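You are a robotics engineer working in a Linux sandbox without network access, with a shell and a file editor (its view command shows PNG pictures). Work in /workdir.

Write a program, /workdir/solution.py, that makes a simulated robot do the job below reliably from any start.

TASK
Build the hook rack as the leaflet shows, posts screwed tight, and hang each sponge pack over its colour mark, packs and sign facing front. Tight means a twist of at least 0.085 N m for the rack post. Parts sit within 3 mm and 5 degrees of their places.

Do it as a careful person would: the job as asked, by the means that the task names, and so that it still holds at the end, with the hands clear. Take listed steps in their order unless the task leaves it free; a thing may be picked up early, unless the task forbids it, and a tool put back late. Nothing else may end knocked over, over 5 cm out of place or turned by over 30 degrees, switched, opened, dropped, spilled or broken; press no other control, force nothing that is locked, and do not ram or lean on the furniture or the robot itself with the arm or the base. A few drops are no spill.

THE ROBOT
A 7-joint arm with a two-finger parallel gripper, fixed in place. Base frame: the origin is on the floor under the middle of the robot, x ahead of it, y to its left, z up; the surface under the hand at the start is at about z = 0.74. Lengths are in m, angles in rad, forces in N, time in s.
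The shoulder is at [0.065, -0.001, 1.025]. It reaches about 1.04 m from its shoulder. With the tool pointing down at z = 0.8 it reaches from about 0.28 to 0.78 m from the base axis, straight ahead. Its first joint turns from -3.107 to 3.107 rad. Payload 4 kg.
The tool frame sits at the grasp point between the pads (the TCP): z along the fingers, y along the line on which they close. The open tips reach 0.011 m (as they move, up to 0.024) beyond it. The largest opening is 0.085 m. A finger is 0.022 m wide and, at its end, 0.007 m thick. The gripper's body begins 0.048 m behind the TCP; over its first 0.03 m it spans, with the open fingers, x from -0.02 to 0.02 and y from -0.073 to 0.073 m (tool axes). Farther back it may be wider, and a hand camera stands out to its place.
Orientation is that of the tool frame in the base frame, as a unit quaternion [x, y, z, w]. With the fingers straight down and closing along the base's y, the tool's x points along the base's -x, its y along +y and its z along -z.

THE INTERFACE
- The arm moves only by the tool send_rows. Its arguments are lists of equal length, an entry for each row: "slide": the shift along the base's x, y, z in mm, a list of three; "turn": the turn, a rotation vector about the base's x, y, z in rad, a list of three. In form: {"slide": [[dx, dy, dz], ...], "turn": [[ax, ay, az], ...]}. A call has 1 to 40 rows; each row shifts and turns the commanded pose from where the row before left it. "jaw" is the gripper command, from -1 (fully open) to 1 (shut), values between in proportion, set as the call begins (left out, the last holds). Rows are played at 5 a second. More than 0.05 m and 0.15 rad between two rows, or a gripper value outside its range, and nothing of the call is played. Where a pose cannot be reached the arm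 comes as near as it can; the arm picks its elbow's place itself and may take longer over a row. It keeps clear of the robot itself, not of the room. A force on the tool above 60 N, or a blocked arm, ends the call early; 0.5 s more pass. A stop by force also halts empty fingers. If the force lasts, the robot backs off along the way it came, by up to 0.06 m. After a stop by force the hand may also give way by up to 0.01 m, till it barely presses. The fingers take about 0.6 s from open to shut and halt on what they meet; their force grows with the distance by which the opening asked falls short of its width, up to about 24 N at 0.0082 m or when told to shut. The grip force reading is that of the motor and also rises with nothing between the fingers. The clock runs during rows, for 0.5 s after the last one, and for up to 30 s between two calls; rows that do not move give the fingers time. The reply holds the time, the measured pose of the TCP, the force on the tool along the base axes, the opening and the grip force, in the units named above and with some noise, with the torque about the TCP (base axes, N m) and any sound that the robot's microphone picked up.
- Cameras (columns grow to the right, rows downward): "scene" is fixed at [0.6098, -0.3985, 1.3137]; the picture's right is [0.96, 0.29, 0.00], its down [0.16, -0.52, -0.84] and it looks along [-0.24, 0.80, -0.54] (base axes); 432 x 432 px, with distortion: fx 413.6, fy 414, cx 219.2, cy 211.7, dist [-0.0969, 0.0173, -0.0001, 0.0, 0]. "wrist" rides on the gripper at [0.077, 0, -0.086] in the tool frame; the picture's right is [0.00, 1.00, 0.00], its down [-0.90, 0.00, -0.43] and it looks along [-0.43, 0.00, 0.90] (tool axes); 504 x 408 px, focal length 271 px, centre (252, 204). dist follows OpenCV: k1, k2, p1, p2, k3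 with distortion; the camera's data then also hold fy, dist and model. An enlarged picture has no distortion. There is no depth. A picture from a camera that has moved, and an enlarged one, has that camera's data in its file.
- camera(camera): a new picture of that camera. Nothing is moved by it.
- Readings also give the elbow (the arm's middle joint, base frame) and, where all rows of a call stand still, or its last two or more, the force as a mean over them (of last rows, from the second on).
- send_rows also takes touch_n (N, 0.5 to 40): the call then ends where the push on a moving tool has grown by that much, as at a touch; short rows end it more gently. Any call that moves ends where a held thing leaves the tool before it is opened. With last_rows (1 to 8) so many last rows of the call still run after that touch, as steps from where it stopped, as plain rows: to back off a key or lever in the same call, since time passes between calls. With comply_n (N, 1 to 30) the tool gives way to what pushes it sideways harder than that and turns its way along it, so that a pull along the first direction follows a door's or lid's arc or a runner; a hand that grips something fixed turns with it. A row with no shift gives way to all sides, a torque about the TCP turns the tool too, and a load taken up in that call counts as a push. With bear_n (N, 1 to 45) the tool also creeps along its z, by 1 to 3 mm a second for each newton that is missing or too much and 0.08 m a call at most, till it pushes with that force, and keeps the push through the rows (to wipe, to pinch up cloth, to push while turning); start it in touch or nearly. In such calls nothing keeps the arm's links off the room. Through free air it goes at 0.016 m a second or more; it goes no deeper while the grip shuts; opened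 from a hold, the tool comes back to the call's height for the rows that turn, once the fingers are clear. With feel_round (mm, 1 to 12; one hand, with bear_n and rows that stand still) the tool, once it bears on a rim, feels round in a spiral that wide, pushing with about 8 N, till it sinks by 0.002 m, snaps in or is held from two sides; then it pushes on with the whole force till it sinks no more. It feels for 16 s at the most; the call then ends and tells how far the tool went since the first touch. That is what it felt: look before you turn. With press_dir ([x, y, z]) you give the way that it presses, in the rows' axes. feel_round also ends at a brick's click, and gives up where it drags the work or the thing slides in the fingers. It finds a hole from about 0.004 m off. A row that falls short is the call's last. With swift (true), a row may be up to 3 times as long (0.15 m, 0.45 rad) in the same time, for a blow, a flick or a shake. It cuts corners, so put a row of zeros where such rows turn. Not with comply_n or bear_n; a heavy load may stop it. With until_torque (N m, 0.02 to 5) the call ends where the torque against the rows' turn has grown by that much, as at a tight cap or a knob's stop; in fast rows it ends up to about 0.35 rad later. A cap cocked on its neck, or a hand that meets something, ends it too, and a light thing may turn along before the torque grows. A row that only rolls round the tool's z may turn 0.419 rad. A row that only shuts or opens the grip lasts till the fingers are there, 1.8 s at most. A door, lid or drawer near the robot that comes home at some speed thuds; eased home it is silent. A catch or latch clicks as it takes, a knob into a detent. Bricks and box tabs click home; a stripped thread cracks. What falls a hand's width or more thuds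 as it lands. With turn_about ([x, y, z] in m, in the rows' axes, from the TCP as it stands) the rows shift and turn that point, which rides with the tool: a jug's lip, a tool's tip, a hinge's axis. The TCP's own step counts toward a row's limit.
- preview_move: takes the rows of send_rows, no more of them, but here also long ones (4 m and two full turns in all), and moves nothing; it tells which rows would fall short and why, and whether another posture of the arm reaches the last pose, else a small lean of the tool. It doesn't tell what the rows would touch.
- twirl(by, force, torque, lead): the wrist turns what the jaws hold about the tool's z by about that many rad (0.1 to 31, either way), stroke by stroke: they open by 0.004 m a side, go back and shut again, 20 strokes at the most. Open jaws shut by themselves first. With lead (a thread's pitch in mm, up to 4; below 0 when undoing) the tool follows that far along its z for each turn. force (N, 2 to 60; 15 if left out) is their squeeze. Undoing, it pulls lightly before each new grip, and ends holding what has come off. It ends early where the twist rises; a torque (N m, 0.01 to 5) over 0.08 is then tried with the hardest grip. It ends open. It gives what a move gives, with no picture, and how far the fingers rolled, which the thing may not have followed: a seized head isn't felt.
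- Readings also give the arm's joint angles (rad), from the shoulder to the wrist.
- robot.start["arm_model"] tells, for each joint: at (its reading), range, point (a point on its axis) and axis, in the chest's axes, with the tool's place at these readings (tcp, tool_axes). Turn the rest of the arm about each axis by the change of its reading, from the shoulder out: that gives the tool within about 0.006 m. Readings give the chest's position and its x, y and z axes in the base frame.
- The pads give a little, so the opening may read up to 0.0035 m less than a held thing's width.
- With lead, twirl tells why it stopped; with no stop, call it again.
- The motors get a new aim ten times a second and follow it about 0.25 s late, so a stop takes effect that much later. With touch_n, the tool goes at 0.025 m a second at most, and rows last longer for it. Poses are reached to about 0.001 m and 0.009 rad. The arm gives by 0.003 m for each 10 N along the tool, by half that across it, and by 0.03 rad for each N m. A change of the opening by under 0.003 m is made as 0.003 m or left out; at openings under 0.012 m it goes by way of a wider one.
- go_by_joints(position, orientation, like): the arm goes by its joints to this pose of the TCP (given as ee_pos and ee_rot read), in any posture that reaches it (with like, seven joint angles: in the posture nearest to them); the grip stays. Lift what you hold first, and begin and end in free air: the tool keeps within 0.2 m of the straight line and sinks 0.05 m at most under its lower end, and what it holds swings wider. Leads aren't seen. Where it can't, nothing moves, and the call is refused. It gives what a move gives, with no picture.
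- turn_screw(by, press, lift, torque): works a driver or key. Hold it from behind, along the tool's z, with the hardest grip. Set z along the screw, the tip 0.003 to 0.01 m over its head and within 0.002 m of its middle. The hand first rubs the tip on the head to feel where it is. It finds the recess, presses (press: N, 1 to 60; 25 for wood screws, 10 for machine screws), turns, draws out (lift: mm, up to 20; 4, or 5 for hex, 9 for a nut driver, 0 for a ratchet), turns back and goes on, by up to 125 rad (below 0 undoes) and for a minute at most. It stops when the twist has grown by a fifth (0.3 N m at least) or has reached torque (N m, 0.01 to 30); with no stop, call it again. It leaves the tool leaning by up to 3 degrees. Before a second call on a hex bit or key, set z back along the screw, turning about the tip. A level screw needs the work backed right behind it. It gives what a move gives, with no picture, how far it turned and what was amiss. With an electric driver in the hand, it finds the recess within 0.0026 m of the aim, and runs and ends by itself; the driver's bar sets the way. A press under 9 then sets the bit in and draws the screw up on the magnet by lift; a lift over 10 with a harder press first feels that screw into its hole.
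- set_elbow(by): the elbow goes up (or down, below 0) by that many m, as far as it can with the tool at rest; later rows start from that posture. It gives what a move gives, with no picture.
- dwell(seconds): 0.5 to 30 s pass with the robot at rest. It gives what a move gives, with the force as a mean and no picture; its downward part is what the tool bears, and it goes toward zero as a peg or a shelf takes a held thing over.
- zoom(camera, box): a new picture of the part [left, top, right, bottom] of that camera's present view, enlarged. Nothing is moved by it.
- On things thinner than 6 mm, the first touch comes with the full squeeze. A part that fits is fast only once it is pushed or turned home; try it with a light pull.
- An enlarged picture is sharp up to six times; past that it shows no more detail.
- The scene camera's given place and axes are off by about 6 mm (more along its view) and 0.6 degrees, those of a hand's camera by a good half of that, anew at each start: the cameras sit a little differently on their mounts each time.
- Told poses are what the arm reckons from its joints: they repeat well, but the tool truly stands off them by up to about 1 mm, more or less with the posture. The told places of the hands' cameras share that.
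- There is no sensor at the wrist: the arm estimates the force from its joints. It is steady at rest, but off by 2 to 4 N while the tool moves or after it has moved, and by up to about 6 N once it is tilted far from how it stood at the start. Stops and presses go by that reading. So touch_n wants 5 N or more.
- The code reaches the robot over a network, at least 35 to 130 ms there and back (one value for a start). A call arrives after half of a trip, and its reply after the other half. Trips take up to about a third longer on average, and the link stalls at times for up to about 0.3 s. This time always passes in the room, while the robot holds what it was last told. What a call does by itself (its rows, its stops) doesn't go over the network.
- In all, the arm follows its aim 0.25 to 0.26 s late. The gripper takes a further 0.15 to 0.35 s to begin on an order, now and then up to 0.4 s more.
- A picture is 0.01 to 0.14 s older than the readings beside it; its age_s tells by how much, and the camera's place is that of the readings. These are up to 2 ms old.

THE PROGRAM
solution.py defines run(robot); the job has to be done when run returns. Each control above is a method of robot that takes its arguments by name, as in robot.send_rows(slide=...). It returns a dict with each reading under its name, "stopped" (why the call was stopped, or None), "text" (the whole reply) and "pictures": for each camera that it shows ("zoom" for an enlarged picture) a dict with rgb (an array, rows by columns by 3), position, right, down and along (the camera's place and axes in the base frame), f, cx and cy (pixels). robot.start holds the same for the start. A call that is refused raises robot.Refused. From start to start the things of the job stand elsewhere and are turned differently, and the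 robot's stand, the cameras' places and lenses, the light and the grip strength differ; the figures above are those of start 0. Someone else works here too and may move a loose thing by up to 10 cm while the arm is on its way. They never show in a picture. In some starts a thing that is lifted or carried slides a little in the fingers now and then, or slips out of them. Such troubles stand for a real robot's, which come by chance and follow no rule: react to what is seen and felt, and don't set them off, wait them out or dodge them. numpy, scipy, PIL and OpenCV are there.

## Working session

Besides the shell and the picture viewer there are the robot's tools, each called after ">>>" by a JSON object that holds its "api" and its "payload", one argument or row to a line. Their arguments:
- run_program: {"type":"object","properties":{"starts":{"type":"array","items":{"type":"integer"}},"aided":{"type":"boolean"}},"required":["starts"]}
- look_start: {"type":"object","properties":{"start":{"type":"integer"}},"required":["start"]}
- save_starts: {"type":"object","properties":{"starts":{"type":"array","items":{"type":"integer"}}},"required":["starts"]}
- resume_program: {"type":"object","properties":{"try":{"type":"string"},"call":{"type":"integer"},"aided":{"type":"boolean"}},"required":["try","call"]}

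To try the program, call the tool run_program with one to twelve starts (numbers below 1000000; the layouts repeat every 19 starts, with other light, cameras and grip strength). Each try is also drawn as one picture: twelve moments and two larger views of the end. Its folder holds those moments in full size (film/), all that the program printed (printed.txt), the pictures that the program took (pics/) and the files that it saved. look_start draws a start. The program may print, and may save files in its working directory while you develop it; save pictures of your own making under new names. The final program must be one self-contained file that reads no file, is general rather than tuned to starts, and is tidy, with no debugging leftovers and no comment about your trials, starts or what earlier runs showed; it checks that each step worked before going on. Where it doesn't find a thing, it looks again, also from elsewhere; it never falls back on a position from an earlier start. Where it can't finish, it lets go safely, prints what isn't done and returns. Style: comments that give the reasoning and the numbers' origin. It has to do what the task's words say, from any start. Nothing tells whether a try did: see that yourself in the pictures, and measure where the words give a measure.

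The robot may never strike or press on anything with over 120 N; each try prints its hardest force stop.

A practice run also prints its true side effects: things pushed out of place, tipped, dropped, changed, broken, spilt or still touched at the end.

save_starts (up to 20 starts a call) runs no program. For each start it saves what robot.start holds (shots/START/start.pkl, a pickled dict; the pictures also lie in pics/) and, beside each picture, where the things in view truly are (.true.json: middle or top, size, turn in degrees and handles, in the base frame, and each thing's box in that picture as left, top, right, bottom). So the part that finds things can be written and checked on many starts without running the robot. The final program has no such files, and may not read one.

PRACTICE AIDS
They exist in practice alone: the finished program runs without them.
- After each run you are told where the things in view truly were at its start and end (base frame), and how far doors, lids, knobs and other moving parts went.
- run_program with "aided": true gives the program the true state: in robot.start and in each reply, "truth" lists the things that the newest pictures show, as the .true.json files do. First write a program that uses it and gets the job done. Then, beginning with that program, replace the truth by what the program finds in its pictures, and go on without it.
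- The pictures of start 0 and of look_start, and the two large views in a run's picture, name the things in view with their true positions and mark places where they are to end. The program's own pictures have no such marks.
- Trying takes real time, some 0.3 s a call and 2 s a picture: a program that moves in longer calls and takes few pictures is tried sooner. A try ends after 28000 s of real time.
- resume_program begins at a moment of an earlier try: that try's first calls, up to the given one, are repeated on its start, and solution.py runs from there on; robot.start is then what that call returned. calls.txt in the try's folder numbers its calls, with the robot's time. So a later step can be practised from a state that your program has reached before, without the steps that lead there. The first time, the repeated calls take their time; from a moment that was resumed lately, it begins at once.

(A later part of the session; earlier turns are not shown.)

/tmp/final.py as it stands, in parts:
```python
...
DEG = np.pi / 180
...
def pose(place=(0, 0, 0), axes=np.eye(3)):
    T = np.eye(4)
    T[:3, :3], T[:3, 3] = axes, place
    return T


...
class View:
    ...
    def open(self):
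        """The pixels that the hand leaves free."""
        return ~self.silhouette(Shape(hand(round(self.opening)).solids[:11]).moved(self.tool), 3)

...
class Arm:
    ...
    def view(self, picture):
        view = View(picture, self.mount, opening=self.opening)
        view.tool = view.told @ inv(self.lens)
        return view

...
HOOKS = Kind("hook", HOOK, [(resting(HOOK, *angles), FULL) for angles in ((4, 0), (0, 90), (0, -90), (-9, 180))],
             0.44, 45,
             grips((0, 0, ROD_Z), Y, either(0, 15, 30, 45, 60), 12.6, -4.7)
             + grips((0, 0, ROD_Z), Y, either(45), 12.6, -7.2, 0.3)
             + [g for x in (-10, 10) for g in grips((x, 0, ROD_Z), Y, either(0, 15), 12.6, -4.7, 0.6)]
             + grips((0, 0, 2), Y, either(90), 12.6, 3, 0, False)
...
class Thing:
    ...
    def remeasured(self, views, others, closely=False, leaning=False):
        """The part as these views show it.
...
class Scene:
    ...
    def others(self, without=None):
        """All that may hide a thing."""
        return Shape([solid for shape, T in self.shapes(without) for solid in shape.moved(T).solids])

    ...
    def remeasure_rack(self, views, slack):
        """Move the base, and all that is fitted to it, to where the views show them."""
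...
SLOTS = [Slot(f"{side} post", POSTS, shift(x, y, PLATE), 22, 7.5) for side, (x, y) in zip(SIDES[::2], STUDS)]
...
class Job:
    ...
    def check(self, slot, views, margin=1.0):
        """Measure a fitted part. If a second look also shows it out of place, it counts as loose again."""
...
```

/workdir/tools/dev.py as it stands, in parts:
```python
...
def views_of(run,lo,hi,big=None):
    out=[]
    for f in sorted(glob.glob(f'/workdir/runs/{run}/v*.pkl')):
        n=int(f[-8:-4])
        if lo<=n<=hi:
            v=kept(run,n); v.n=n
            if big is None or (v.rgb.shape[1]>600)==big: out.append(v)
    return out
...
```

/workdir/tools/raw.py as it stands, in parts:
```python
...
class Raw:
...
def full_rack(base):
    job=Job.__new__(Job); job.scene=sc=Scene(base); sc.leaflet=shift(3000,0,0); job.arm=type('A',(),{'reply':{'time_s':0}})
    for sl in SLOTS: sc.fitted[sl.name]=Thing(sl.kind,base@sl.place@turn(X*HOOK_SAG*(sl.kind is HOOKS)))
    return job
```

```bash
cd /workdir && cat > /tmp/t2.py <<'EOF'
exec(open('/workdir/tools/raw.py').read())
r=Raw('058_start134',(542,308,126)); job=full_rack(r.base); sc=job.scene
V=[r.view(n) for n in (508,510,512)]; sc.remeasure_rack(V,1)
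H=[s for s in SLOTS if s.kind is HOOKS]
for sl in H: job.check(sl,V,1.6)
W=[v for v in views_of('062_start134',0,99) if v.focal>300]
print([(v.n,round(v.focal)) for v in W])
for i,sl in enumerate(H):
    h=sc.fitted[sl.name]; n=h.remeasured(W[3*i:3*i+3],sc.others(h),closely=True)
    print(np.arcsin(h.pose[2,1])/DEG,np.arcsin(n.pose[2,1])/DEG,n.score)
EOF
python3 /tmp/t2.py; python3 tools/final.py; sed -n 1,470p solution.py
```

```text
cal [-0.51  1.3   4.78] [541.87 308.07 739.52] yaw 126.31 z[0. 0. 1.] 0.851425972121598
rack [-0.5  -0.46 -0.25] 0.12 0.65 0.0
CHECK left hook [ 0.17 -0.69 -1.55] [ 1.61  0.34 -0.05] 1.7 0.45 0
CHECK middle hook [-0.03 -0.57 -0.51] [ 1.48 -0.78  0.45] 0.8 0.43 0
CHECK right hook [-0.51 -0.59 -0.44] [ 1.69 -1.03 -0.3 ] 0.9 0.44 0
[(6, 878), (9, 871), (12, 1020), (15, 871), (18, 871), (21, 1020), (24, 876), (27, 876), (30, 1015), (32, 602), (34, 624), (36, 611)]
4.631849915536876 3.3018628918055493 0.6320836682356221
4.497776011022536 3.440722396138508 0.6123530534110911
4.715670297891014 3.4618359326055925 0.6260838908635742
LEFT 370 def open(self):
UNUSED local explain bare
UNDEFINED build trouble
2388 lines
"""Build the hook rack: posts, notched bar, hooks, sponge packs, sign.

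The wrist camera is first calibrated on the rack's base. The parts are then found by matching
models of their edges to its pictures. Each part is measured closely before it is gripped, once
more in the fingers before it is fitted, and again after it has been let go.

Lengths are in mm and angles in rad unless a name or a comment says otherwise. A pose is a
4 x 4 matrix in the robot's base frame.
"""
import itertools
from contextlib import suppress
from functools import cached_property, lru_cache

import cv2
import numpy as np
from scipy.optimize import linprog
from scipy.spatial import ConvexHull, cKDTree
from scipy.spatial.transform import Rotation

X, Y, Z = np.eye(3)
DEG = np.pi / 180
NOTHING = np.zeros((0, 3))  # an empty set of points
TABLE = 740.0  # height of the work surface, as given with the robot


class Trouble(Exception):
    """A step didn't work out. The caller looks afresh and tries again."""


class Lost(Trouble):
    """A thorough search for a part was in vain, so there is little use in many more."""


# ---------------------------------------------------------------- poses

def unit(v):
    return v / np.maximum(np.linalg.norm(v, axis=-1, keepdims=True), 1e-9)


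def cross(a, b):
    """As np.cross, which is slow for single vectors."""
    return np.array([a[1] * b[2] - a[2] * b[1], a[2] * b[0] - a[0] * b[2], a[0] * b[1] - a[1] * b[0]])


def pose(place=(0, 0, 0), axes=np.eye(3)):
    T = np.eye(4)
    T[:3, :3], T[:3, 3] = axes, place
    return T


def shift(x=0.0, y=0.0, z=0.0):
    return pose((x, y, z))


def turn(vector, about=(0, 0, 0)):
    """The rotation by a rotation vector about a point."""
    R = cv2.Rodrigues(np.asarray(vector, float))[0]
    return pose(about - R @ about, R)


def rotvec(T):
    return Rotation.from_matrix(T[:3, :3]).as_rotvec()


def inv(T):
    return pose(-T[:3, :3].T @ T[:3, 3], T[:3, :3].T)


def apply(T, points):
    return np.asarray(points, float) @ T[:3, :3].T + T[:3, 3]


def frame(z, y):
    """Axes (as columns) with the given z, and with y as near to the given one as can be."""
    x = unit(np.cross(y, z))
    return np.column_stack([x, np.cross(unit(z), x), unit(z)])


def heading(angle):
    return np.array([np.cos(angle), np.sin(angle), 0.0])


def bearing(v):
    return np.arctan2(v[1], v[0])


def wrap(angle):
    return (angle + np.pi) % (2 * np.pi) - np.pi


def angle_between(a, b):
    return np.arccos(np.clip(unit(a) @ unit(b), -1, 1))


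# ---------------------------------------------------------------- shapes

def box(xs, ys, zs):
    """A solid between the given limits: its pose, its half sizes, and whether it is round."""
    limits = np.sort(np.array([xs, ys, zs], float))
    return pose(limits.mean(1)), np.diff(limits)[:, 0] / 2, False


def rod(a, b, radius):
    """A cylinder from a to b. With a pair for the radius it is a beam of those half sizes."""
    a, b = np.array(a, float), np.array(b, float)
    along = unit(b - a)
    axes = frame(along, np.cross(along, X) if abs(along[0]) < 0.9 else Y)
    half = [*np.broadcast_to(radius, 2), np.linalg.norm(b - a) / 2]
    return pose((a + b) / 2, axes), np.array(half), np.isscalar(radius)


def line(*corners, step=2.5):
    """Samples of a chain of straight edges, as rows of place and direction."""
    rows = []
    for a, b in zip(np.array(corners, float), np.array(corners[1:], float)):
        n = max(1, round(np.linalg.norm(b - a) / step))
        rows += [[*(a + (b - a) * (i + 0.5) / n), *unit(b - a)] for i in range(n)]
    return np.array(rows)


def circle(middle, radius, axis=Z, step=1.5):
    u, v, _ = frame(axis, Y if abs(axis[1]) < 0.9 else X).T
    a = np.linspace(0, 2 * np.pi, max(8, round(2 * np.pi * radius / step)), endpoint=False)[:, None]
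    return np.hstack([middle + radius * (np.cos(a) * u + np.sin(a) * v),
                      np.cos(a) * v - np.sin(a) * u])


class Shape:
    """A union of boxes and cylinders, with further edges (holes, print) drawn on it."""

    def __init__(self, solids, drawn=(), step=2.5):
        self.solids, self.drawn, self.step = list(solids), list(drawn), step
        self.axes = np.array([s[0][:3, :3] for s in solids])
        self.middle = np.array([s[0][:3, 3] for s in solids])
        self.half = np.array([s[1] for s in solids])[:, None]
        self.round = np.array([s[2] for s in solids])[:, None]

    def moved(self, T):
        return Shape([(T @ P, half, is_round) for P, half, is_round in self.solids])

    def __add__(self, other):
        return Shape(self.solids + other.solids)

    def local(self, points):
        return (points - self.middle[:, None]) @ self.axes

    def distance(self, points):
        """How far each point lies outside the shape (below 0: inside)."""
        p = np.abs(self.local(points))
        radial = np.hypot(p[..., 0], p[..., 1])
        p[..., 0] = np.where(self.round, radial, p[..., 0])
        p[..., 1] *= ~self.round
        p -= self.half
        outside = np.maximum(p, 0)
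        deepest = np.maximum(np.maximum(p[..., 0], p[..., 1]), p[..., 2])
        return (np.sqrt(np.einsum("...i,...i", outside, outside)) + np.minimum(deepest, 0)).min(0)

    def hides(self, points, eye, grow):
        """Which points the shape, grown by that much, hides from the eye."""
        p = self.local(points)
        d = self.local(eye[None]) - p + 1e-9
        half = np.maximum(self.half + grow, 0.05)
        a, b = (-half - p) / d, (half - p) / d
        enter, leave = np.minimum(a, b).max(-1), np.maximum(a, b).min(-1)
        dd, pd = (d[..., :2] ** 2).sum(-1), (p[..., :2] * d[..., :2]).sum(-1)
        root = pd ** 2 - dd * ((p[..., :2] ** 2).sum(-1) - half[..., 0] ** 2)
        width = np.sqrt(np.maximum(root, 0))
        enter = np.where(self.round, np.maximum(enter, (-pd - width) / dd), enter)
        leave = np.where(self.round, np.minimum(leave, (-pd + width) / dd), leave)
        return (np.maximum(enter, 0) < np.minimum(leave, 1)).any(0)

    @cached_property
    def corners(self):
        signs = np.array(list(itertools.product((-1, 1), repeat=3)))
        ring = np.array([[*heading(a)[:2], z] for a in np.arange(12) * np.pi / 6 for z in (-1, 1)])
        return np.vstack([apply(P, half * (ring if is_round else signs))
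                          for P, half, is_round in self.solids])

    @cached_property
    def cloud(self):
        """Points over the surface, close enough that no finger fits between them."""
        clouds = []
        for P, half, is_round in self.solids:
            ticks = [np.linspace(-h, h, 2 + int(h / max(self.step, 2))) for h in half]
            p = np.stack(np.meshgrid(*ticks), -1).reshape(-1, 3)
            p = p[(np.abs(p) >= half - 1e-6).any(1)]
            if is_round:
                p[:, :2] *= half[0] / np.maximum(np.hypot(p[:, :1], p[:, 1:2]), half[0])
            clouds.append(apply(P, p))
        return np.vstack(clouds)

    @cached_property
    def creases(self):
        """The edges that don't depend on the viewpoint."""
        rows = []
        for P, half, is_round in self.solids:
            if is_round:
                rows += [circle(apply(P, side * half * Z), half[0], P[:3, 2]) for side in (-1, 1)]
                continue
            for k, a, b in itertools.product(range(3), (-1, 1), (-1, 1)):
                ends = np.roll([[-1, a, b], [1, a, b]], k, axis=1) * half
                rows.append(line(*apply(P, ends), step=self.step))
        edges = np.vstack(rows)
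        # Of eight points round a true edge two or six are inside; round a flat seam four are.
        u = unit(np.cross(edges[:, 3:], [0.31, 0.57, 0.76]))
        v = np.cross(edges[:, 3:], u)
        inside = sum(self.distance(edges[:, :3] + 0.2 * (np.cos(a) * u + np.sin(a) * v)) < 0
                     for a in np.arange(8) * np.pi / 4)
        return np.vstack([edges[(inside != 4) & (inside != 8)], *self.drawn])

    @cached_property
    def spines(self):
        """Samples along the cylinders' axes, as rows of place, direction and radius."""
        rows = [np.zeros((0, 7))]
        for P, half, is_round in self.solids:
            if is_round:
                axis = line(*apply(P, [-half * Z, half * Z]), step=min(self.step, 2.5))
                rows.append(np.column_stack([axis, np.full(len(axis), half[0])]))
        return np.vstack(rows)

    def edges(self, eye):
        """The edges that show from a point, with the cylinders' outlines."""
        place, along, radius = self.spines[:, :3], self.spines[:, 3:6], self.spines[:, 6:]
        aside = unit(np.cross(along, place - eye)) * radius
        edges = np.vstack([self.creases, np.hstack([place + aside, along]),
                           np.hstack([place - aside, along])])
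        return edges[~self.hides(edges[:, :3], eye, -0.2)]


# ---------------------------------------------------------------- the parts and the hand
# Sizes were measured in rectified close-ups. Each part's frame has z up and y to the back, as
# the part sits in the finished rack, and its origin in the middle of the face that it rests on.

PLATE = 12.0                        # thickness of the base
STUDS = ((-125, 35), (125, 35))     # M8, 10 mm high
MARKS = (-70, 0, 70)                # x of the colour marks, and of the notches above them
MARK_Y, MARK_RADIUS = -35, 12.9
SHOULDER, POST_HEIGHT = 120.0, 157.0
BAR_HEIGHT, NOTCH_FLOOR = 18.0, 15.0
RING_HEIGHT, BORE = 18.0, 4.65      # the rings at the ends of bar and sign, and their inner radius
ROD_Z, BEND_Y, HOOK_TIP = -13.9, -54.3, (0, -63.1, -8.1)
RAIL = 40.0                         # height of the rail on which the hooks wait in their holder
HOLE_Z = 74.0                       # the 10 mm hole in a pack's tab


def rings():
    solids = [rod((x, 0, 0), (x, 0, RING_HEIGHT), 8.7) for x, _ in STUDS]
    return solids, [circle((x, 0, z), BORE, step=1) for x, _ in STUDS for z in (0, RING_HEIGHT)]


def bar_shape():
    solids, drawn = rings()
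    solids.append(box((-117, 117), (-3, 3), (0, NOTCH_FLOOR)))
    limits = [-117, *[x + side * 11.7 for x in MARKS for side in (-1, 1)], 117]
    solids += [box(xs, (-3, 3), (NOTCH_FLOOR, BAR_HEIGHT)) for xs in zip(limits[::2], limits[1::2])]
    drawn += [line((x + side * 8.6, -3, NOTCH_FLOOR), (x + side * 8.6, 3, NOTCH_FLOOR), step=1)
              for x in MARKS for side in (-1, 1)]
    return Shape(solids, drawn, step=3)


BASE = Shape([box((-145, 145), (-60, 60), (0, PLATE))]
             + [rod((x, y, PLATE), (x, y, PLATE + 9), 3.9) for x, y in STUDS],
             [circle((x, MARK_Y, PLATE + 0.2), MARK_RADIUS, step=2) for x in MARKS], step=6)
POST = Shape([rod((0, 0, 0), (0, 0, 14), 15), rod((0, 0, 14), (0, 0, SHOULDER), 7),
              rod((0, 0, SHOULDER), (0, 0, 153), 4), rod((0, 0, 153), (0, 0, POST_HEIGHT), 2.5)])
BAR = bar_shape()
# From close above, a ring's top shows its bore and both edges of its chamfer. The box only makes it a shape.
RIMS = Shape([box((-1, 1), (-1, 1), (8, 10))],
             [circle((x, 0, RING_HEIGHT - below), radius, step=step) for x, _ in STUDS
              for below, radius, step in ((0, BORE, 0.6), (0, 8.1, 1.5), (0.8, 8.9, 1.5))])
SIGN = Shape(rings()[0] + [box((-117.7, 117.7), (-2, 2), (4, 51.8))], rings()[1], step=4)
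HOOK = Shape([box((-8, 8), (-6.3, 6.3), (0, 3)), box((-8, 8), (-6.3, -3.3), (-19, 0)),
              box((-8, 8), (3.3, 6.3), (-19, 0)), rod((0, -6.3, ROD_Z), (0, BEND_Y, ROD_Z), 1.75),
              rod((0, BEND_Y, ROD_Z), HOOK_TIP, 1.75)], step=1.5)
# A pack is 44 x 30 mm, but its rounded edges show 0.4 mm further in.
PACK = Shape([box((-21.6, 21.6), (-14.6, 14.6), (0, 59.7)), box((-17.7, 17.7), (-0.75, 0.75), (59.7, 90))],
             [circle((0, y, HOLE_Z), 5, Y, step=1.2) for y in (-0.75, 0.75)])
HOLDER = Shape([box((-65, 65), (-35, 20), (0, 12)), box((-65, 65), (-3, 3), (12, RAIL))], step=4)
LEAFLET = Shape([rod((0, 0, 0), (0, 192, 265), (210, 1))], step=6)
LEAFLET_FOOT = Shape([rod((0, 0, 0), (0, 58, 80), (210, 1))], step=6)  # what pictures of the table show of it


def fingertip(opening):
    """How far the tips reach beyond the TCP: 11 mm when open, more as the 57.5 mm links swing in."""
    return np.sqrt(57.5 ** 2 - (opening / 2 - 5.7) ** 2) - 33.0


def pads(opening):
    tip = fingertip(opening)
    return [box((-11, 11), (side * opening / 2, side * (opening / 2 + 7)), (tip - 37.5, tip))
            for side in (-1, 1)]


@lru_cache(None)
def hand(opening):
    """The gripper, its cameras and the wrist in the tool frame, sized from scene pictures."""
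    tip, y = fingertip(opening), opening / 2
    solids = pads(opening)
    for s in (-1, 1):
        solids += [box((-7, 7), (s * y, s * (y + 13)), (tip - 37.5, tip - 8)),
                   rod((0, s * (y + 8), tip - 40), (0, s * (y + 25), tip - 52), (14, 7)),
                   rod((0, s * (y + 7.5), tip - 45), (0, s * 13, -77), (20, 6.5)),
                   rod((0, s * (y + 25), tip - 52), (0, s * (54 + y / 4), -68 - y / 2), (14, 8))]
    return Shape(solids + [box((-20, 20), (-38, 38), (-80, -48)),
                           box((-20, 20), (-60, 60), (-98, -70)),
                           rod((0, 0, -90), (0, 0, -200), 39),
                           rod((0, 0, -200), (0, 0, -360), 46),
                           box((-56, -30), (-16, 16), (-120, -82)),
                           box((35, 98), (-18, 18), (-125, -82)),
                           box((35, 75), (-46, 46), (-165, -138))])


# ---------------------------------------------------------------- measuring in pictures

class View:
    """A picture with its camera's pose, and the hand that stood in its way."""

    def __init__(self, picture, mount=np.eye(4), tool=None, opening=85):
        self.rgb = np.asarray(picture["rgb"], np.uint8)
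        self.told = pose(1000 * np.array(picture["position"]),
                         frame(np.array(picture["along"]), np.array(picture["down"])))
        self.focal = picture["f"]
        self.centre = np.array([picture["cx"], picture["cy"]]) - 0.5
        self.tool, self.opening, self.blurs = tool, opening, {}
        self.remount(mount)

    def remount(self, mount):
        self.camera = self.told @ mount
        self.eye = self.camera[:3, 3]

    def narrowed(self, columns):
        """The same view with fewer pixels."""
        scale = columns / self.rgb.shape[1]
        cx, cy = (self.centre + 0.5) * scale
        picture = dict(rgb=cv2.resize(self.rgb, None, fx=scale, fy=scale, interpolation=cv2.INTER_AREA),
                       position=self.eye / 1000, down=self.camera[:3, 1], along=self.camera[:3, 2],
                       f=self.focal * scale, cx=cx, cy=cy)
        return View(picture, tool=self.tool, opening=self.opening)

    def project(self, points):
        """Pixels, and depths along the view."""
        p = (points - self.eye) @ self.camera[:3, :3]
        depth = np.maximum(p[..., 2], 1.0)
        return self.centre + self.focal * p[..., :2] / depth[..., None], depth

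    def contains(self, points, border=3):
        pixels, _ = self.project(points)
        return ((pixels > border) & (pixels < np.array(self.rgb.shape[1::-1]) - 1 - border)).all(-1)

    def rays(self, pixels=None):
        if pixels is None:
            pixels = np.dstack(np.meshgrid(*map(np.arange, self.rgb.shape[1::-1])))
        rays = np.concatenate([(pixels - self.centre) / self.focal, np.ones_like(pixels[..., :1])], -1)
        return unit(rays) @ self.camera[:3, :3].T

    def on_plane(self, pixels, height):
        rays = self.rays(pixels)
        return self.eye + rays * (height - self.eye[2]) / np.minimum(rays[..., 2:], -1e-3)

    def silhouette(self, shape, grow=0):
        """The pixels that a shape covers, with a rim of so many more."""
        mask = np.zeros(self.rgb.shape[:2], np.uint8)
        for solid in shape.solids:
            pixels, depth = self.project(Shape([solid]).corners)
            if depth.min() > 1:
                cv2.fillConvexPoly(mask, cv2.convexHull(np.int32(np.clip(pixels.round(), -9999, 9999))), 1)
        return cv2.dilate(mask, np.ones((2 * grow + 1,) * 2)) > 0

    @cached_property
    def open(self):
        """The pixels that the hand leaves free."""
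        return ~self.silhouette(Shape(hand(round(self.opening)).solids[:11]).moved(self.tool), 3)

    def colours(self, points, blur=0.0):
        """The colours at a two-dimensional array of points; blur is in pixels."""
        level = int(np.clip(np.round(np.log2(max(blur, 0.1) / 0.7)), -1, 3))
        if level not in self.blurs:
            self.blurs[level] = cv2.GaussianBlur(self.rgb, (0, 0), 0.7 * 2.0 ** level)
        pixels = self.project(points)[0].astype(np.float32)
        return np.float32(cv2.remap(self.blurs[level], pixels, None, cv2.INTER_LINEAR,
                                    borderMode=cv2.BORDER_REPLICATE))

    def shows(self, points, others=None):
        """Which points lie in the picture with neither the hand nor the other things before them."""
        seen = self.contains(points)
        if self.tool is not None and seen.any():
            back = inv(self.tool)
            fingers = Shape(hand(round(self.opening)).solids[:12])
            seen[seen] = ~fingers.hides(apply(back, points[seen]), apply(back, self.eye), 1.0)
        if others is not None and seen.any():
            seen[seen] = ~others.hides(points[seen], self.eye, -0.3)
        return seen

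    def edges(self, shape, T, others=None):
        """A shape's edges that show here, in the shape's own frame."""
        edges = shape.edges(apply(inv(T), self.eye))
        points = apply(T, edges[:, :3])
        side_on = np.linalg.norm(np.cross(edges[:, 3:] @ T[:3, :3].T, unit(points - self.eye)), axis=1)
        return edges[self.shows(points, others) & (side_on > 0.2)]

    def seek(self, edges, T, reach):
        """Look across each edge, within reach, for the picture's own edge.

        Gives the points, the directions searched, the offsets found, and their weights (0 to 1).
        """
        points, along = apply(T, edges[:, :3]), edges[:, 3:] @ T[:3, :3].T
        across = unit(np.cross(along, points - self.eye))
        pixel = np.median(self.project(points)[1]) / self.focal
        reach = max(reach, 1.5 * pixel)
        offsets = np.linspace(-1.4, 1.4, 15) * reach
        step = offsets[1] - offsets[0]
        grid = points[:, None] + offsets[:, None] * across[:, None]
        # Three lines side by side average the grain away.
        profile = sum(self.colours(grid + side * max(step, pixel) * along[:, None], 0.6 * step / pixel)
                      for side in (-1.5, 0, 1.5)) / 3
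        slope = np.linalg.norm(profile[:, 2:] - profile[:, :-2], axis=2) * max(1, 0.7 * pixel / step)
        left, mid, right = slope[:, :-2], slope[:, 1:-1], slope[:, 2:]
        peak = (mid >= left) & (mid > right)
        where = offsets[2:-2] + step * (right - left) / np.maximum(4 * mid - 2 * left - 2 * right, 1e-6) * peak
        # Faint edges of shiny parts must count nearly as much as their glaring highlights.
        merit = peak * mid ** 2 / (mid ** 2 + EDGE_CONTRAST ** 2) * np.exp(-(where / reach) ** 2)
        best = np.arange(len(points)), merit.argmax(1)
        return points, across, where[best], merit[best]

    def confirms(self, edges, T, reach):
        """How many of the edge samples the picture confirms, in place and in direction."""
        points, across, offset, weight = self.seek(edges, T, reach)
        pixel = np.median(self.project(points)[1]) / self.focal
        ways = np.stack([across, np.cross(across, unit(points - self.eye))], 1) * max(pixel, reach * 0.43)
        points = (points + offset[:, None] * across)[:, None]
        slope = ((self.colours(points + ways, 0.7) - self.colours(points - ways, 0.7)) ** 2).sum(2)
        return weight @ ((slope[:, 0] - slope[:, 1]) / (slope.sum(1) + 1))


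EDGE_CONTRAST = 10.0  # grey levels; grain stays under about a third of it


def stitch(a, b, c, d):
    """Four quarters (top row first) as one picture. Each has its own exposure, which the seams reveal."""
    seams = [(a[:, -1], b[:, 0]), (c[:, -1], d[:, 0]), (a[-1], c[0]), (b[-1], d[0])]
    steps = [np.median(np.log((q.sum(1) + 1.0) / (p.sum(1) + 1.0))) for p, q in seams]
    gains = np.exp(np.linalg.pinv([[1, -1, 0, 0], [0, 0, 1, -1], [1, 0, -1, 0], [0, 1, 0, -1]]) @ steps)
    a, b, c, d = (gain * tile for gain, tile in zip(gains, (a, b, c, d)))
    return np.uint8(np.clip(np.vstack([np.hstack([a, b]), np.hstack([c, d])]).round(), 0, 255))


def twist_rows(points, across, about):
    """How offsets across edges change with a small shift and a small turn about a point."""
    return np.hstack([across, np.cross(points - about, across)])


def nudge(twist, about):
    return pose(twist[:3]) @ turn(twist[3:], about)


def fit(shape, T, views, slack, reaches=(4, 2, 1, 0.5), others=None, axes=np.eye(3), about=None):
    """Refine a pose on the edges in the views.

    slack tells how far the pose may be off: three shifts in mm and three turns in degrees, along
    the given axes, about the given point. Gives the pose and the share of edges that matched.
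    """
    about = apply(T, shape.corners.mean(0)) if about is None else about
    scale = np.kron(np.eye(2), axes) * np.array(slack) * [1, 1, 1, DEG, DEG, DEG]
    start, state = T, np.zeros(6)
    for reach in reaches:
        seen = [(view, view.edges(shape, T, others)) for view in views]
        seen = [(view, edges) for view, edges in seen if len(edges) > 5]
        if not seen:
            return T, 0.0
        for _ in range(3):
```

```bash
cd /workdir && cp solution.py tools/final_v5.py && grep -nEi "LOG\(|DBG|SNAP|KEEP\(|truth|trial|\btries\b|\bruns?\b|start [0-9]|earlier|debug|open\(|pickle|sleep|print\(" solution.py; awk 'length>120' solution.py | wc -l; diff tools/final_v4.py solution.py
```

```text
27:    """A step didn't work out. The caller looks afresh and tries again."""
370:    def open(self):
441:    steps = [np.median(np.log((q.sum(1) + 1.0) / (p.sum(1) + 1.0))) for p, q in seams]
483:    Highlights and shadows run beside the true edges and may catch a fit; jolts of 3 mm shake it free.
602:        alike = (np.abs(np.log(ratio / light[..., None])) < 0.13).all(2)
611:        The edge is held as tt' - nn', where t runs along it and n across. With a direction d,
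1110:        From afar only a hook is taken to lean on things, unless told. A close look also tries the part
1133:    def read_print(self, views, others):
1334:        # One ring runs down its pin, till it is home or jams. The other does too, or stands on its pin, or misses it.
1654:        thing.read_print(views, others)
1659:                thing.read_print([arm.close_up(thing.solid.corners)], others)
2208:                return np.inf  # it levers the fingers apart: a ring has run down beside its pin
2308:        """Look the finished rack over, as later steps may have upset earlier ones."""
2364:                print("Setback:", trouble)
2379:def run(robot):
2385:            print("The rack is built, and every part was seen in its place.")
2388:            print("Not done:", ", ".join(slot.name for slot in job.undone()) or "the last check of the rack")
0
2323a2324,2328
>         scene = self.scene
> 
>         def dip(hooks):
>             return np.median([np.arcsin(hook.pose[2, 1]) for hook in hooks]) / DEG
> 
2327,2329c2332,2337
<             dips = [np.arcsin(thing.pose[2, 1]) for thing in self.scene.fitted.values() if thing.kind is HOOKS]
<             if np.median(dips) < limit * DEG:
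<                 return
---
>             hooks = [thing for thing in scene.fitted.values() if thing.kind is HOOKS]
>             if dip(hooks) > limit:  # from behind, the sign hides most of them; so each is looked at from all round
>                 hooks = [hook.remeasured(self.close_ups(hook, extra=True)[1], scene.others(hook), closely=True)
>                          for hook in hooks]
>             if dip(hooks) <= limit:
>                 return self.look_from(scene.base[:3, 3], -90, 0, 440, 22)  # this takes the hand well clear
```

>>> {"api": "run_program", "payload": {
  "starts": [153,136,137,138,139,140]
}}

```text
start 153: the program ran to its end; ended at 1185 s after 510 calls; force stops 0; side effects: none; picture: runs/063_start153/film.png
truly, at the start (base frame, m): hook rack base middle [0.542, 0.308, 0.751], turned 126.0 degrees; notched bar middle [0.367, 0.169, 0.749], turned -37.0 degrees; saddle hook middle [0.567, 0.018, 0.771], turned -22.0 degrees; saddle hook middle [0.608, 0.001, 0.771], turned -22.0 degrees; saddle hook middle [0.65, -0.016, 0.771], turned -22.0 degrees; pink sponge pack middle [0.309, 0.378, 0.785], turned -41.0 degrees; orange sponge pack middle [0.326, 0.466, 0.785], turned -81.0 degrees; purple sponge pack middle [0.236, 0.346, 0.785], turned -4.0 degrees; hook rack sign middle [0.431, 0.227, 0.766], turned -50.0 degrees; rack post middle [0.72, 0.2, 0.818], turned 125.0 degrees; rack post middle [0.773, 0.133, 0.75], turned 39.0 degrees; hook holder middle [0.616, 0.021, 0.76], turned -22.0 degrees; wrapped soap middle [0.696, -0.145, 0.765], turned -45.0 degrees; lip balm middle [0.75, -0.092, 0.773], turned -45.0 degrees
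truly, at the end (base frame, m): hook rack base middle [0.542, 0.308, 0.751], turned 126.0 degrees; notched bar middle [0.514, 0.288, 0.881], turned -54.0 degrees; saddle hook middle [0.579, 0.249, 0.877], turned 126.0 degrees; saddle hook middle [0.538, 0.305, 0.877], turned 126.0 degrees; saddle hook middle [0.497, 0.361, 0.877], turned 126.0 degrees; pink sponge pack middle [0.583, 0.252, 0.838], turned 127.0 degrees; orange sponge pack middle [0.541, 0.308, 0.838], turned 125.0 degrees; purple sponge pack middle [0.501, 0.364, 0.838], turned 127.0 degrees; hook rack sign middle [0.514, 0.288, 0.916], turned 126.0 degrees; rack post middle [0.588, 0.187, 0.831], turned 135.0 degrees; rack post middle [0.44, 0.388, 0.831], turned -76.0 degrees; hook holder middle [0.616, 0.021, 0.76], turned -23.0 degrees; hook rack leaflet middle [0.72, 0.488, 0.873], turned -60.0 degrees
truly, parts that move: brown carton back bottom flap turns from 90 (shut) to 0 (open) degrees: 0 at the start, 0 to 0 on the way, 0 at the end; brown carton right wall turns from 90 (shut) to 0 (open) degrees: 2 at the start, 2 to 2 on the way, 2 at the end; brown carton right bottom flap turns from 90 (shut) to 0 (open) degrees: -0 at the start, -0 to -0 on the way, -0 at the end; brown carton back wall turns from 90 (shut) to 0 (open) degrees: 178 at the start, 178 to 178 on the way, 178 at the end; brown carton right top flap turns from 90 (shut) to 0 (open) degrees: -0 at the start, -0 to -0 on the way, -0 at the end
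The rack is built, and every part was seen in its place.

start 136: the program ran to its end; ended at 955 s after 425 calls; force stops 0; side effects: none; picture: runs/063_start136/film.png
truly, at the start (base frame, m): hook rack base middle [0.455, 0.364, 0.751], turned -48.0 degrees; notched bar middle [0.318, 0.21, 0.749], turned -36.0 degrees; saddle hook middle [0.46, 0.072, 0.771], turned -53.0 degrees; saddle hook middle [0.487, 0.037, 0.771], turned -53.0 degrees; saddle hook middle [0.523, -0.012, 0.761], turned 7.0 degrees; pink sponge pack middle [0.2, 0.439, 0.785], turned -20.0 degrees; orange sponge pack middle [0.239, 0.5, 0.785], turned -76.0 degrees; purple sponge pack middle [0.171, 0.368, 0.785], turned 155.0 degrees; hook rack sign middle [0.372, 0.295, 0.766], turned -41.0 degrees; rack post middle [0.584, 0.18, 0.818], turned 130.0 degrees; rack post middle [0.674, 0.171, 0.818], turned 110.0 degrees; address label middle [0.214, 0.653, 0.815], turned -45.0 degrees; mascara box middle [0.106, 0.601, 0.751], turned -45.0 degrees; face powder box middle [0.039, 0.52, 0.752], turned -45.0 degrees; label feeder middle [0.259, 0.697, 0.777], turned -45.0 degrees; hook rack leaflet middle [0.652, 0.481, 0.873], turned -55.0 degrees
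truly, at the end (base frame, m): hook rack base middle [0.456, 0.364, 0.751], turned -48.0 degrees; notched bar middle [0.481, 0.387, 0.881], turned 132.0 degrees; saddle hook middle [0.459, 0.368, 0.877], turned -48.0 degrees; saddle hook middle [0.413, 0.42, 0.877], turned -48.0 degrees; saddle hook middle [0.506, 0.316, 0.877], turned -48.0 degrees; pink sponge pack middle [0.409, 0.416, 0.838], turned -48.0 degrees; orange sponge pack middle [0.456, 0.364, 0.838], turned -48.0 degrees; purple sponge pack middle [0.503, 0.312, 0.838], turned -48.0 degrees; hook rack sign middle [0.481, 0.387, 0.916], turned -48.0 degrees; rack post middle [0.398, 0.48, 0.831], turned 169.0 degrees; rack post middle [0.565, 0.295, 0.831], turned 129.0 degrees; hook holder middle [0.504, 0.05, 0.76], turned -53.0 degrees; hook rack leaflet middle [0.652, 0.481, 0.873], turned -55.0 degrees
truly, parts that move: brown carton back bottom flap turns from 90 (shut) to 0 (open) degrees: 0 at the start, 0 to 0 on the way, 0 at the end; brown carton right top flap turns from 90 (shut) to 0 (open) degrees: -0 at the start, -0 to -0 on the way, -0 at the end; brown carton right wall turns from 90 (shut) to 0 (open) degrees: 2 at the start, 2 to 2 on the way, 2 at the end; brown carton right bottom flap turns from 90 (shut) to 0 (open) degrees: -0 at the start, -0 to -0 on the way, -0 at the end; brown carton front bottom flap turns from 90 (shut) to 0 (open) degrees: 0 at the start, 0 to 0 on the way, 0 at the end
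The rack is built, and every part was seen in its place.

start 137: the program ran to its end; ended at 930 s after 427 calls; force stops 0; side effects: none; picture: runs/063_start137/film.png
truly, at the start (base frame, m): hook rack base middle [0.438, 0.414, 0.751], turned -62.0 degrees; notched bar middle [0.326, 0.189, 0.749], turned 144.0 degrees; saddle hook middle [0.495, 0.164, 0.771], turned -27.0 degrees; saddle hook middle [0.535, 0.144, 0.771], turned -27.0 degrees; saddle hook middle [0.575, 0.123, 0.771], turned -27.0 degrees; pink sponge pack middle [0.205, 0.46, 0.785], turned -62.0 degrees; orange sponge pack middle [0.319, 0.592, 0.785], turned -52.0 degrees; purple sponge pack middle [0.147, 0.418, 0.785], turned -38.0 degrees; hook rack sign middle [0.359, 0.295, 0.766], turned -47.0 degrees; rack post middle [0.652, 0.315, 0.818], turned 141.0 degrees; rack post middle [0.601, 0.236, 0.818], turned 148.0 degrees; hook holder middle [0.545, 0.163, 0.76], turned -27.0 degrees; wrapped soap middle [0.59, -0.039, 0.765], turned -45.0 degrees; lip balm middle [0.643, 0.014, 0.773], turned -45.0 degrees; face cream jar middle [0.694, 0.065, 0.762], turned -45.0 degrees; roll-on perfume middle [0.742, 0.113, 0.78], turned -45.0 degrees
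truly, at the end (base frame, m): hook rack base middle [0.438, 0.414, 0.751], turned -63.0 degrees; notched bar middle [0.468, 0.43, 0.881], turned -63.0 degrees; saddle hook middle [0.474, 0.355, 0.877], turned -63.0 degrees; saddle hook middle [0.41, 0.48, 0.877], turned -63.0 degrees; saddle hook middle [0.442, 0.417, 0.877], turned -63.0 degrees; pink sponge pack middle [0.405, 0.477, 0.838], turned -62.0 degrees; orange sponge pack middle [0.438, 0.415, 0.838], turned -63.0 degrees; purple sponge pack middle [0.469, 0.353, 0.838], turned -62.0 degrees; hook rack sign middle [0.468, 0.431, 0.916], turned -63.0 degrees; rack post middle [0.526, 0.32, 0.831], turned 134.0 degrees; rack post middle [0.411, 0.541, 0.831], turned -171.0 degrees; hook holder middle [0.546, 0.164, 0.76], turned -27.0 degrees
truly, parts that move: brown carton back top flap turns from 90 (shut) to 0 (open) degrees: 0 at the start, 0 to 0 on the way, 0 at the end; brown carton right top flap turns from 90 (shut) to 0 (open) degrees: -0 at the start, -0 to -0 on the way, -0 at the end; brown carton right wall turns from 90 (shut) to 0 (open) degrees: 2 at the start, 2 to 2 on the way, 2 at the end; brown carton back bottom flap turns from 90 (shut) to 0 (open) degrees: 0 at the start, 0 to 0 on the way, 0 at the end; brown carton right bottom flap turns from 90 (shut) to 0 (open) degrees: -0 at the start, -0 to -0 on the way, -0 at the end; brown carton back wall turns from 90 (shut) to 0 (open) degrees: 178 at the start, 178 to 178 on the way, 178 at the end
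The rack is built, and every part was seen in its place.

start 138: the program ran to its end; ended at 1006 s after 453 calls; force stops 0; side effects: none; picture: runs/063_start138/film.png
truly, at the start (base frame, m): hook rack base middle [0.465, 0.463, 0.751], turned -55.0 degrees; notched bar middle [0.494, 0.606, 0.749], turned -48.0 degrees; saddle hook middle [0.538, 0.224, 0.771], turned -19.0 degrees; saddle hook middle [0.581, 0.21, 0.771], turned -19.0 degrees; saddle hook middle [0.623, 0.196, 0.771], turned -19.0 degrees; pink sponge pack middle [0.25, 0.587, 0.785], turned -64.0 degrees; orange sponge pack middle [0.342, 0.674, 0.785], turned 152.0 degrees; purple sponge pack middle [0.176, 0.486, 0.785], turned -164.0 degrees; hook rack sign middle [0.388, 0.355, 0.766], turned -40.0 degrees; rack post middle [0.688, 0.347, 0.818], turned 100.0 degrees; rack post middle [0.69, 0.267, 0.818], turned 155.0 degrees; wrapped soap middle [0.661, 0.032, 0.765], turned -45.0 degrees; lip balm middle [0.714, 0.085, 0.773], turned -45.0 degrees; hook holder middle [0.588, 0.23, 0.76], turned -19.0 degrees; face cream jar middle [0.765, 0.136, 0.762], turned -45.0 degrees; roll-on perfume middle [0.813, 0.184, 0.78], turned -45.0 degrees
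truly, at the end (base frame, m): hook rack base middle [0.465, 0.463, 0.751], turned -55.0 degrees; notched bar middle [0.493, 0.483, 0.881], turned -55.0 degrees; saddle hook middle [0.509, 0.409, 0.877], turned -55.0 degrees; saddle hook middle [0.469, 0.466, 0.877], turned -55.0 degrees; saddle hook middle [0.429, 0.525, 0.877], turned -55.0 degrees; pink sponge pack middle [0.425, 0.522, 0.838], turned -55.0 degrees; orange sponge pack middle [0.464, 0.463, 0.838], turned -55.0 degrees; purple sponge pack middle [0.505, 0.407, 0.838], turned -55.0 degrees; hook rack sign middle [0.493, 0.483, 0.916], turned -55.0 degrees; rack post middle [0.423, 0.586, 0.831], turned -170.0 degrees; rack post middle [0.565, 0.38, 0.831], turned 172.0 degrees; hook holder middle [0.588, 0.231, 0.76], turned -19.0 degrees
truly, parts that move: brown carton right wall turns from 90 (shut) to 0 (open) degrees: 2 at the start, 2 to 2 on the way, 2 at the end; brown carton right bottom flap turns from 90 (shut) to 0 (open) degrees: -0 at the start, -0 to -0 on the way, -0 at the end; brown carton back bottom flap turns from 90 (shut) to 0 (open) degrees: 0 at the start, 0 to 0 on the way, 0 at the end; brown carton right top flap turns from 90 (shut) to 0 (open) degrees: -0 at the start, -0 to -0 on the way, -0 at the end
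The rack is built, and every part was seen in its place.

start 139: the program ran to its end; ended at 1325 s after 585 calls; force stops 0; side effects: none; picture: runs/063_start139/film.png
truly, at the start (base frame, m): hook rack base middle [0.519, 0.291, 0.751], turned -46.0 degrees; notched bar middle [0.498, 0.072, 0.749], turned -47.0 degrees; saddle hook middle [0.609, 0.058, 0.771], turned -41.0 degrees; saddle hook middle [0.642, 0.028, 0.771], turned -41.0 degrees; saddle hook middle [0.676, -0.002, 0.771], turned -41.0 degrees; pink sponge pack middle [0.318, 0.404, 0.785], turned -51.0 degrees; orange sponge pack middle [0.418, 0.522, 0.785], turned -75.0 degrees; purple sponge pack middle [0.256, 0.37, 0.785], turned -21.0 degrees; hook rack sign middle [0.431, 0.225, 0.766], turned 136.0 degrees; rack post middle [0.74, 0.159, 0.75], turned -7.0 degrees; rack post middle [0.75, 0.12, 0.75], turned 4.0 degrees; hook rack leaflet middle [0.717, 0.454, 0.873], turned -40.0 degrees; hook holder middle [0.657, 0.044, 0.76], turned -41.0 degrees; address label middle [0.285, 0.582, 0.815], turned -45.0 degrees
truly, at the end (base frame, m): hook rack base middle [0.519, 0.291, 0.751], turned -46.0 degrees; notched bar middle [0.544, 0.315, 0.881], turned -46.0 degrees; saddle hook middle [0.474, 0.345, 0.877], turned -46.0 degrees; saddle hook middle [0.523, 0.295, 0.877], turned -46.0 degrees; saddle hook middle [0.572, 0.244, 0.877], turned -46.0 degrees; pink sponge pack middle [0.47, 0.342, 0.838], turned -46.0 degrees; orange sponge pack middle [0.519, 0.292, 0.838], turned -46.0 degrees; purple sponge pack middle [0.568, 0.241, 0.838], turned -46.0 degrees; hook rack sign middle [0.544, 0.315, 0.916], turned -46.0 degrees; rack post middle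 [0.631, 0.226, 0.831], turned -107.0 degrees; rack post middle [0.457, 0.405, 0.831], turned 130.0 degrees; hook holder middle [0.657, 0.045, 0.76], turned -41.0 degrees; hook rack leaflet middle [0.717, 0.454, 0.873], turned -40.0 degrees
truly, parts that move: brown carton back top flap turns from 90 (shut) to 0 (open) degrees: 0 at the start, 0 to 0 on the way, 0 at the end; brown carton right top flap turns from 90 (shut) to 0 (open) degrees: -0 at the start, -0 to -0 on the way, -0 at the end; brown carton back bottom flap turns from 90 (shut) to 0 (open) degrees: 0 at the start, 0 to 0 on the way, 0 at the end; brown carton right wall turns from 90 (shut) to 0 (open) degrees: 2 at the start, 2 to 2 on the way, 2 at the end; brown carton right bottom flap turns from 90 (shut) to 0 (open) degrees: -0 at the start, -0 to -0 on the way, -0 at the end; brown carton back wall turns from 90 (shut) to 0 (open) degrees: 178 at the start, 178 to 178 on the way, 178 at the end
Setback: the arm stopped: stopped in row 7: the held thing left the tool; the commanded pose is now the measured one
The rack is built, and every part was seen in its place.

start 140: the program ran to its end; ended at 939 s after 423 calls; force stops 0; side effects: none; picture: runs/063_start140/film.png
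truly, at the start (base frame, m): hook rack base middle [0.464, 0.445, 0.751], turned -41.0 degrees; notched bar middle [0.364, 0.364, 0.749], turned -31.0 degrees; saddle hook middle [0.366, 0.153, 0.771], turned -47.0 degrees; saddle hook middle [0.396, 0.12, 0.771], turned -47.0 degrees; saddle hook middle [0.426, 0.087, 0.771], turned -47.0 degrees; pink sponge pack middle [0.169, 0.4, 0.785], turned -47.0 degrees; orange sponge pack middle [0.342, 0.603, 0.785], turned 34.0 degrees; purple sponge pack middle [0.196, 0.449, 0.785], turned 156.0 degrees; hook rack sign middle [0.332, 0.297, 0.766], turned -45.0 degrees; rack post middle [0.638, 0.287, 0.818], turned 135.0 degrees; rack post middle [0.558, 0.246, 0.818], turned 125.0 degrees; hook holder middle [0.412, 0.135, 0.76], turned -47.0 degrees
truly, at the end (base frame, m): hook rack base middle [0.464, 0.445, 0.751], turned -41.0 degrees; notched bar middle [0.486, 0.471, 0.881], turned -41.0 degrees; saddle hook middle [0.519, 0.404, 0.877], turned -41.0 degrees; saddle hook middle [0.467, 0.449, 0.877], turned -41.0 degrees; saddle hook middle [0.414, 0.496, 0.877], turned -41.0 degrees; pink sponge pack middle [0.411, 0.492, 0.838], turned -41.0 degrees; orange sponge pack middle [0.464, 0.446, 0.838], turned -42.0 degrees; purple sponge pack middle [0.516, 0.4, 0.838], turned -42.0 degrees; hook rack sign middle [0.486, 0.471, 0.916], turned -41.0 degrees; rack post middle [0.393, 0.554, 0.831], turned 177.0 degrees; rack post middle [0.581, 0.389, 0.831], turned 134.0 degrees; hook holder middle [0.412, 0.136, 0.76], turned -48.0 degrees; hook rack leaflet middle [0.657, 0.57, 0.873], turned -46.0 degrees
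truly, parts that move: brown carton back top flap turns from 90 (shut) to 0 (open) degrees: 0 at the start, 0 to 0 on the way, 0 at the end; brown carton right top flap turns from 90 (shut) to 0 (open) degrees: -0 at the start, -0 to -0 on the way, -0 at the end; brown carton back bottom flap turns from 90 (shut) to 0 (open) degrees: 0 at the start, 0 to 0 on the way, 0 at the end; brown carton right bottom flap turns from 90 (shut) to 0 (open) degrees: -0 at the start, -0 to -0 on the way, -0 at the end; brown carton back wall turns from 90 (shut) to 0 (open) degrees: 178 at the start, 178 to 178 on the way, 178 at the end; brown carton right wall turns from 90 (shut) to 0 (open) degrees: 2 at the start, 2 to 2 on the way, 2 at the end
The rack is built, and every part was seen in its place.
```

```bash
cd /workdir && cat > tools/judge2.py <<'EOF'
"""lines: start base(x y yaw) then name x y z yaw ... in mm -> worst offset from the nominal places."""
import sys,numpy as np
N={'bar':[(0,35,881)],'hook':[(x,6,877) for x in(-70,0,70)],'pink':[(-70,1,838)],'orange':[(0,1,838)],'purple':[(70,1,838)],'sign':[(0,35,916)],'post':[(x,35,831) for x in(-125,125)]}
for l in sys.stdin:
    p=[q.split() for q in l.split(';')]; s,bx,by,ba=map(float,p[0]); a=np.radians(ba); out=[]
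    for n,*v in p[1:]:
        x,y,z,w=map(float,v); q=np.array([(x-bx)*np.cos(a)+(y-by)*np.sin(a),-(x-bx)*np.sin(a)+(y-by)*np.cos(a),z])
        m={'bar':180,'post':1}.get(n,360)
        out.append((min(np.linalg.norm(q-t) for t in N[n]),abs((w-ba+m/2)%m-m/2),n))
    print(int(s),len(out),'parts; worst %.1f mm (%s), worst turn %.0f deg'%(max(out)[0],max(out)[2],max(o[1] for o in out)))
EOF
python3 tools/judge2.py <<'EOF'
153 542 308 126;bar 514 288 881 -54;hook 579 249 877 126;hook 538 305 877 126;hook 497 361 877 126;pink 583 252 838 127;orange 541 308 838 125;purple 501 364 838 127;sign 514 288 916 126;post 588 187 831 135;post 440 388 831 -76
136 456 364 -48;bar 481 387 881 132;hook 459 368 877 -48;hook 413 420 877 -48;hook 506 316 877 -48;pink 409 416 838 -48;orange 456 364 838 -48;purple 503 312 838 -48;sign 481 387 916 -48;post 398 480 831 169;post 565 295 831 129
137 438 414 -63;bar 468 430 881 -63;hook 474 355 877 -63;hook 410 480 877 -63;hook 442 417 877 -63;pink 405 477 838 -62;orange 438 415 838 -63;purple 469 353 838 -62;sign 468 431 916 -63;post 526 320 831 134;post 411 541 831 -171
138 465 463 -55;bar 493 483 881 -55;hook 509 409 877 -55;hook 469 466 877 -55;hook 429 525 877 -55;pink 425 522 838 -55;orange 464 463 838 -55;purple 505 407 838 -55;sign 493 483 916 -55;post 423 586 831 -170;post 565 380 831 172
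139 519 291 -46;bar 544 315 881 -46;hook 474 345 877 -46;hook 523 295 877 -46;hook 572 244 877 -46;pink 470 342 838 -46;orange 519 292 838 -46;purple 568 241 838 -46;sign 544 315 916 -46;post 631 226 831 -107;post 457 405 831 130
140 464 445 -41;bar 486 471 881 -41;hook 519 404 877 -41;hook 467 449 877 -41;hook 414 496 877 -41;pink 411 492 838 -41;orange 464 446 838 -42;purple 516 400 838 -42;sign 486 471 916 -41;post 393 554 831 177;post 581 389 831 134
EOF
grep -h "twirl" runs/063_start136/calls.txt | cut -c1-200; ls runs/063_start136/film
```

```text
153 10 parts; worst 1.4 mm (pink), worst turn 1 deg
136 10 parts; worst 1.5 mm (hook), worst turn 0 deg
137 10 parts; worst 2.1 mm (pink), worst turn 1 deg
138 10 parts; worst 1.9 mm (orange), worst turn 0 deg
139 10 parts; worst 1.1 mm (pink), worst turn 0 deg
140 10 parts; worst 1.8 mm (hook), worst turn 1 deg
78 186.5 s twirl
79 239.1 s twirl
110 350.7 s twirl
111 410.9 s twirl
00_0s.png
01_20s.png
02_52s.png
03_95s.png
04_113s.png
05_252s.png
06_351s.png
07_488s.png
08_581s.png
09_680s.png
10_846s.png
11_955s.png
```

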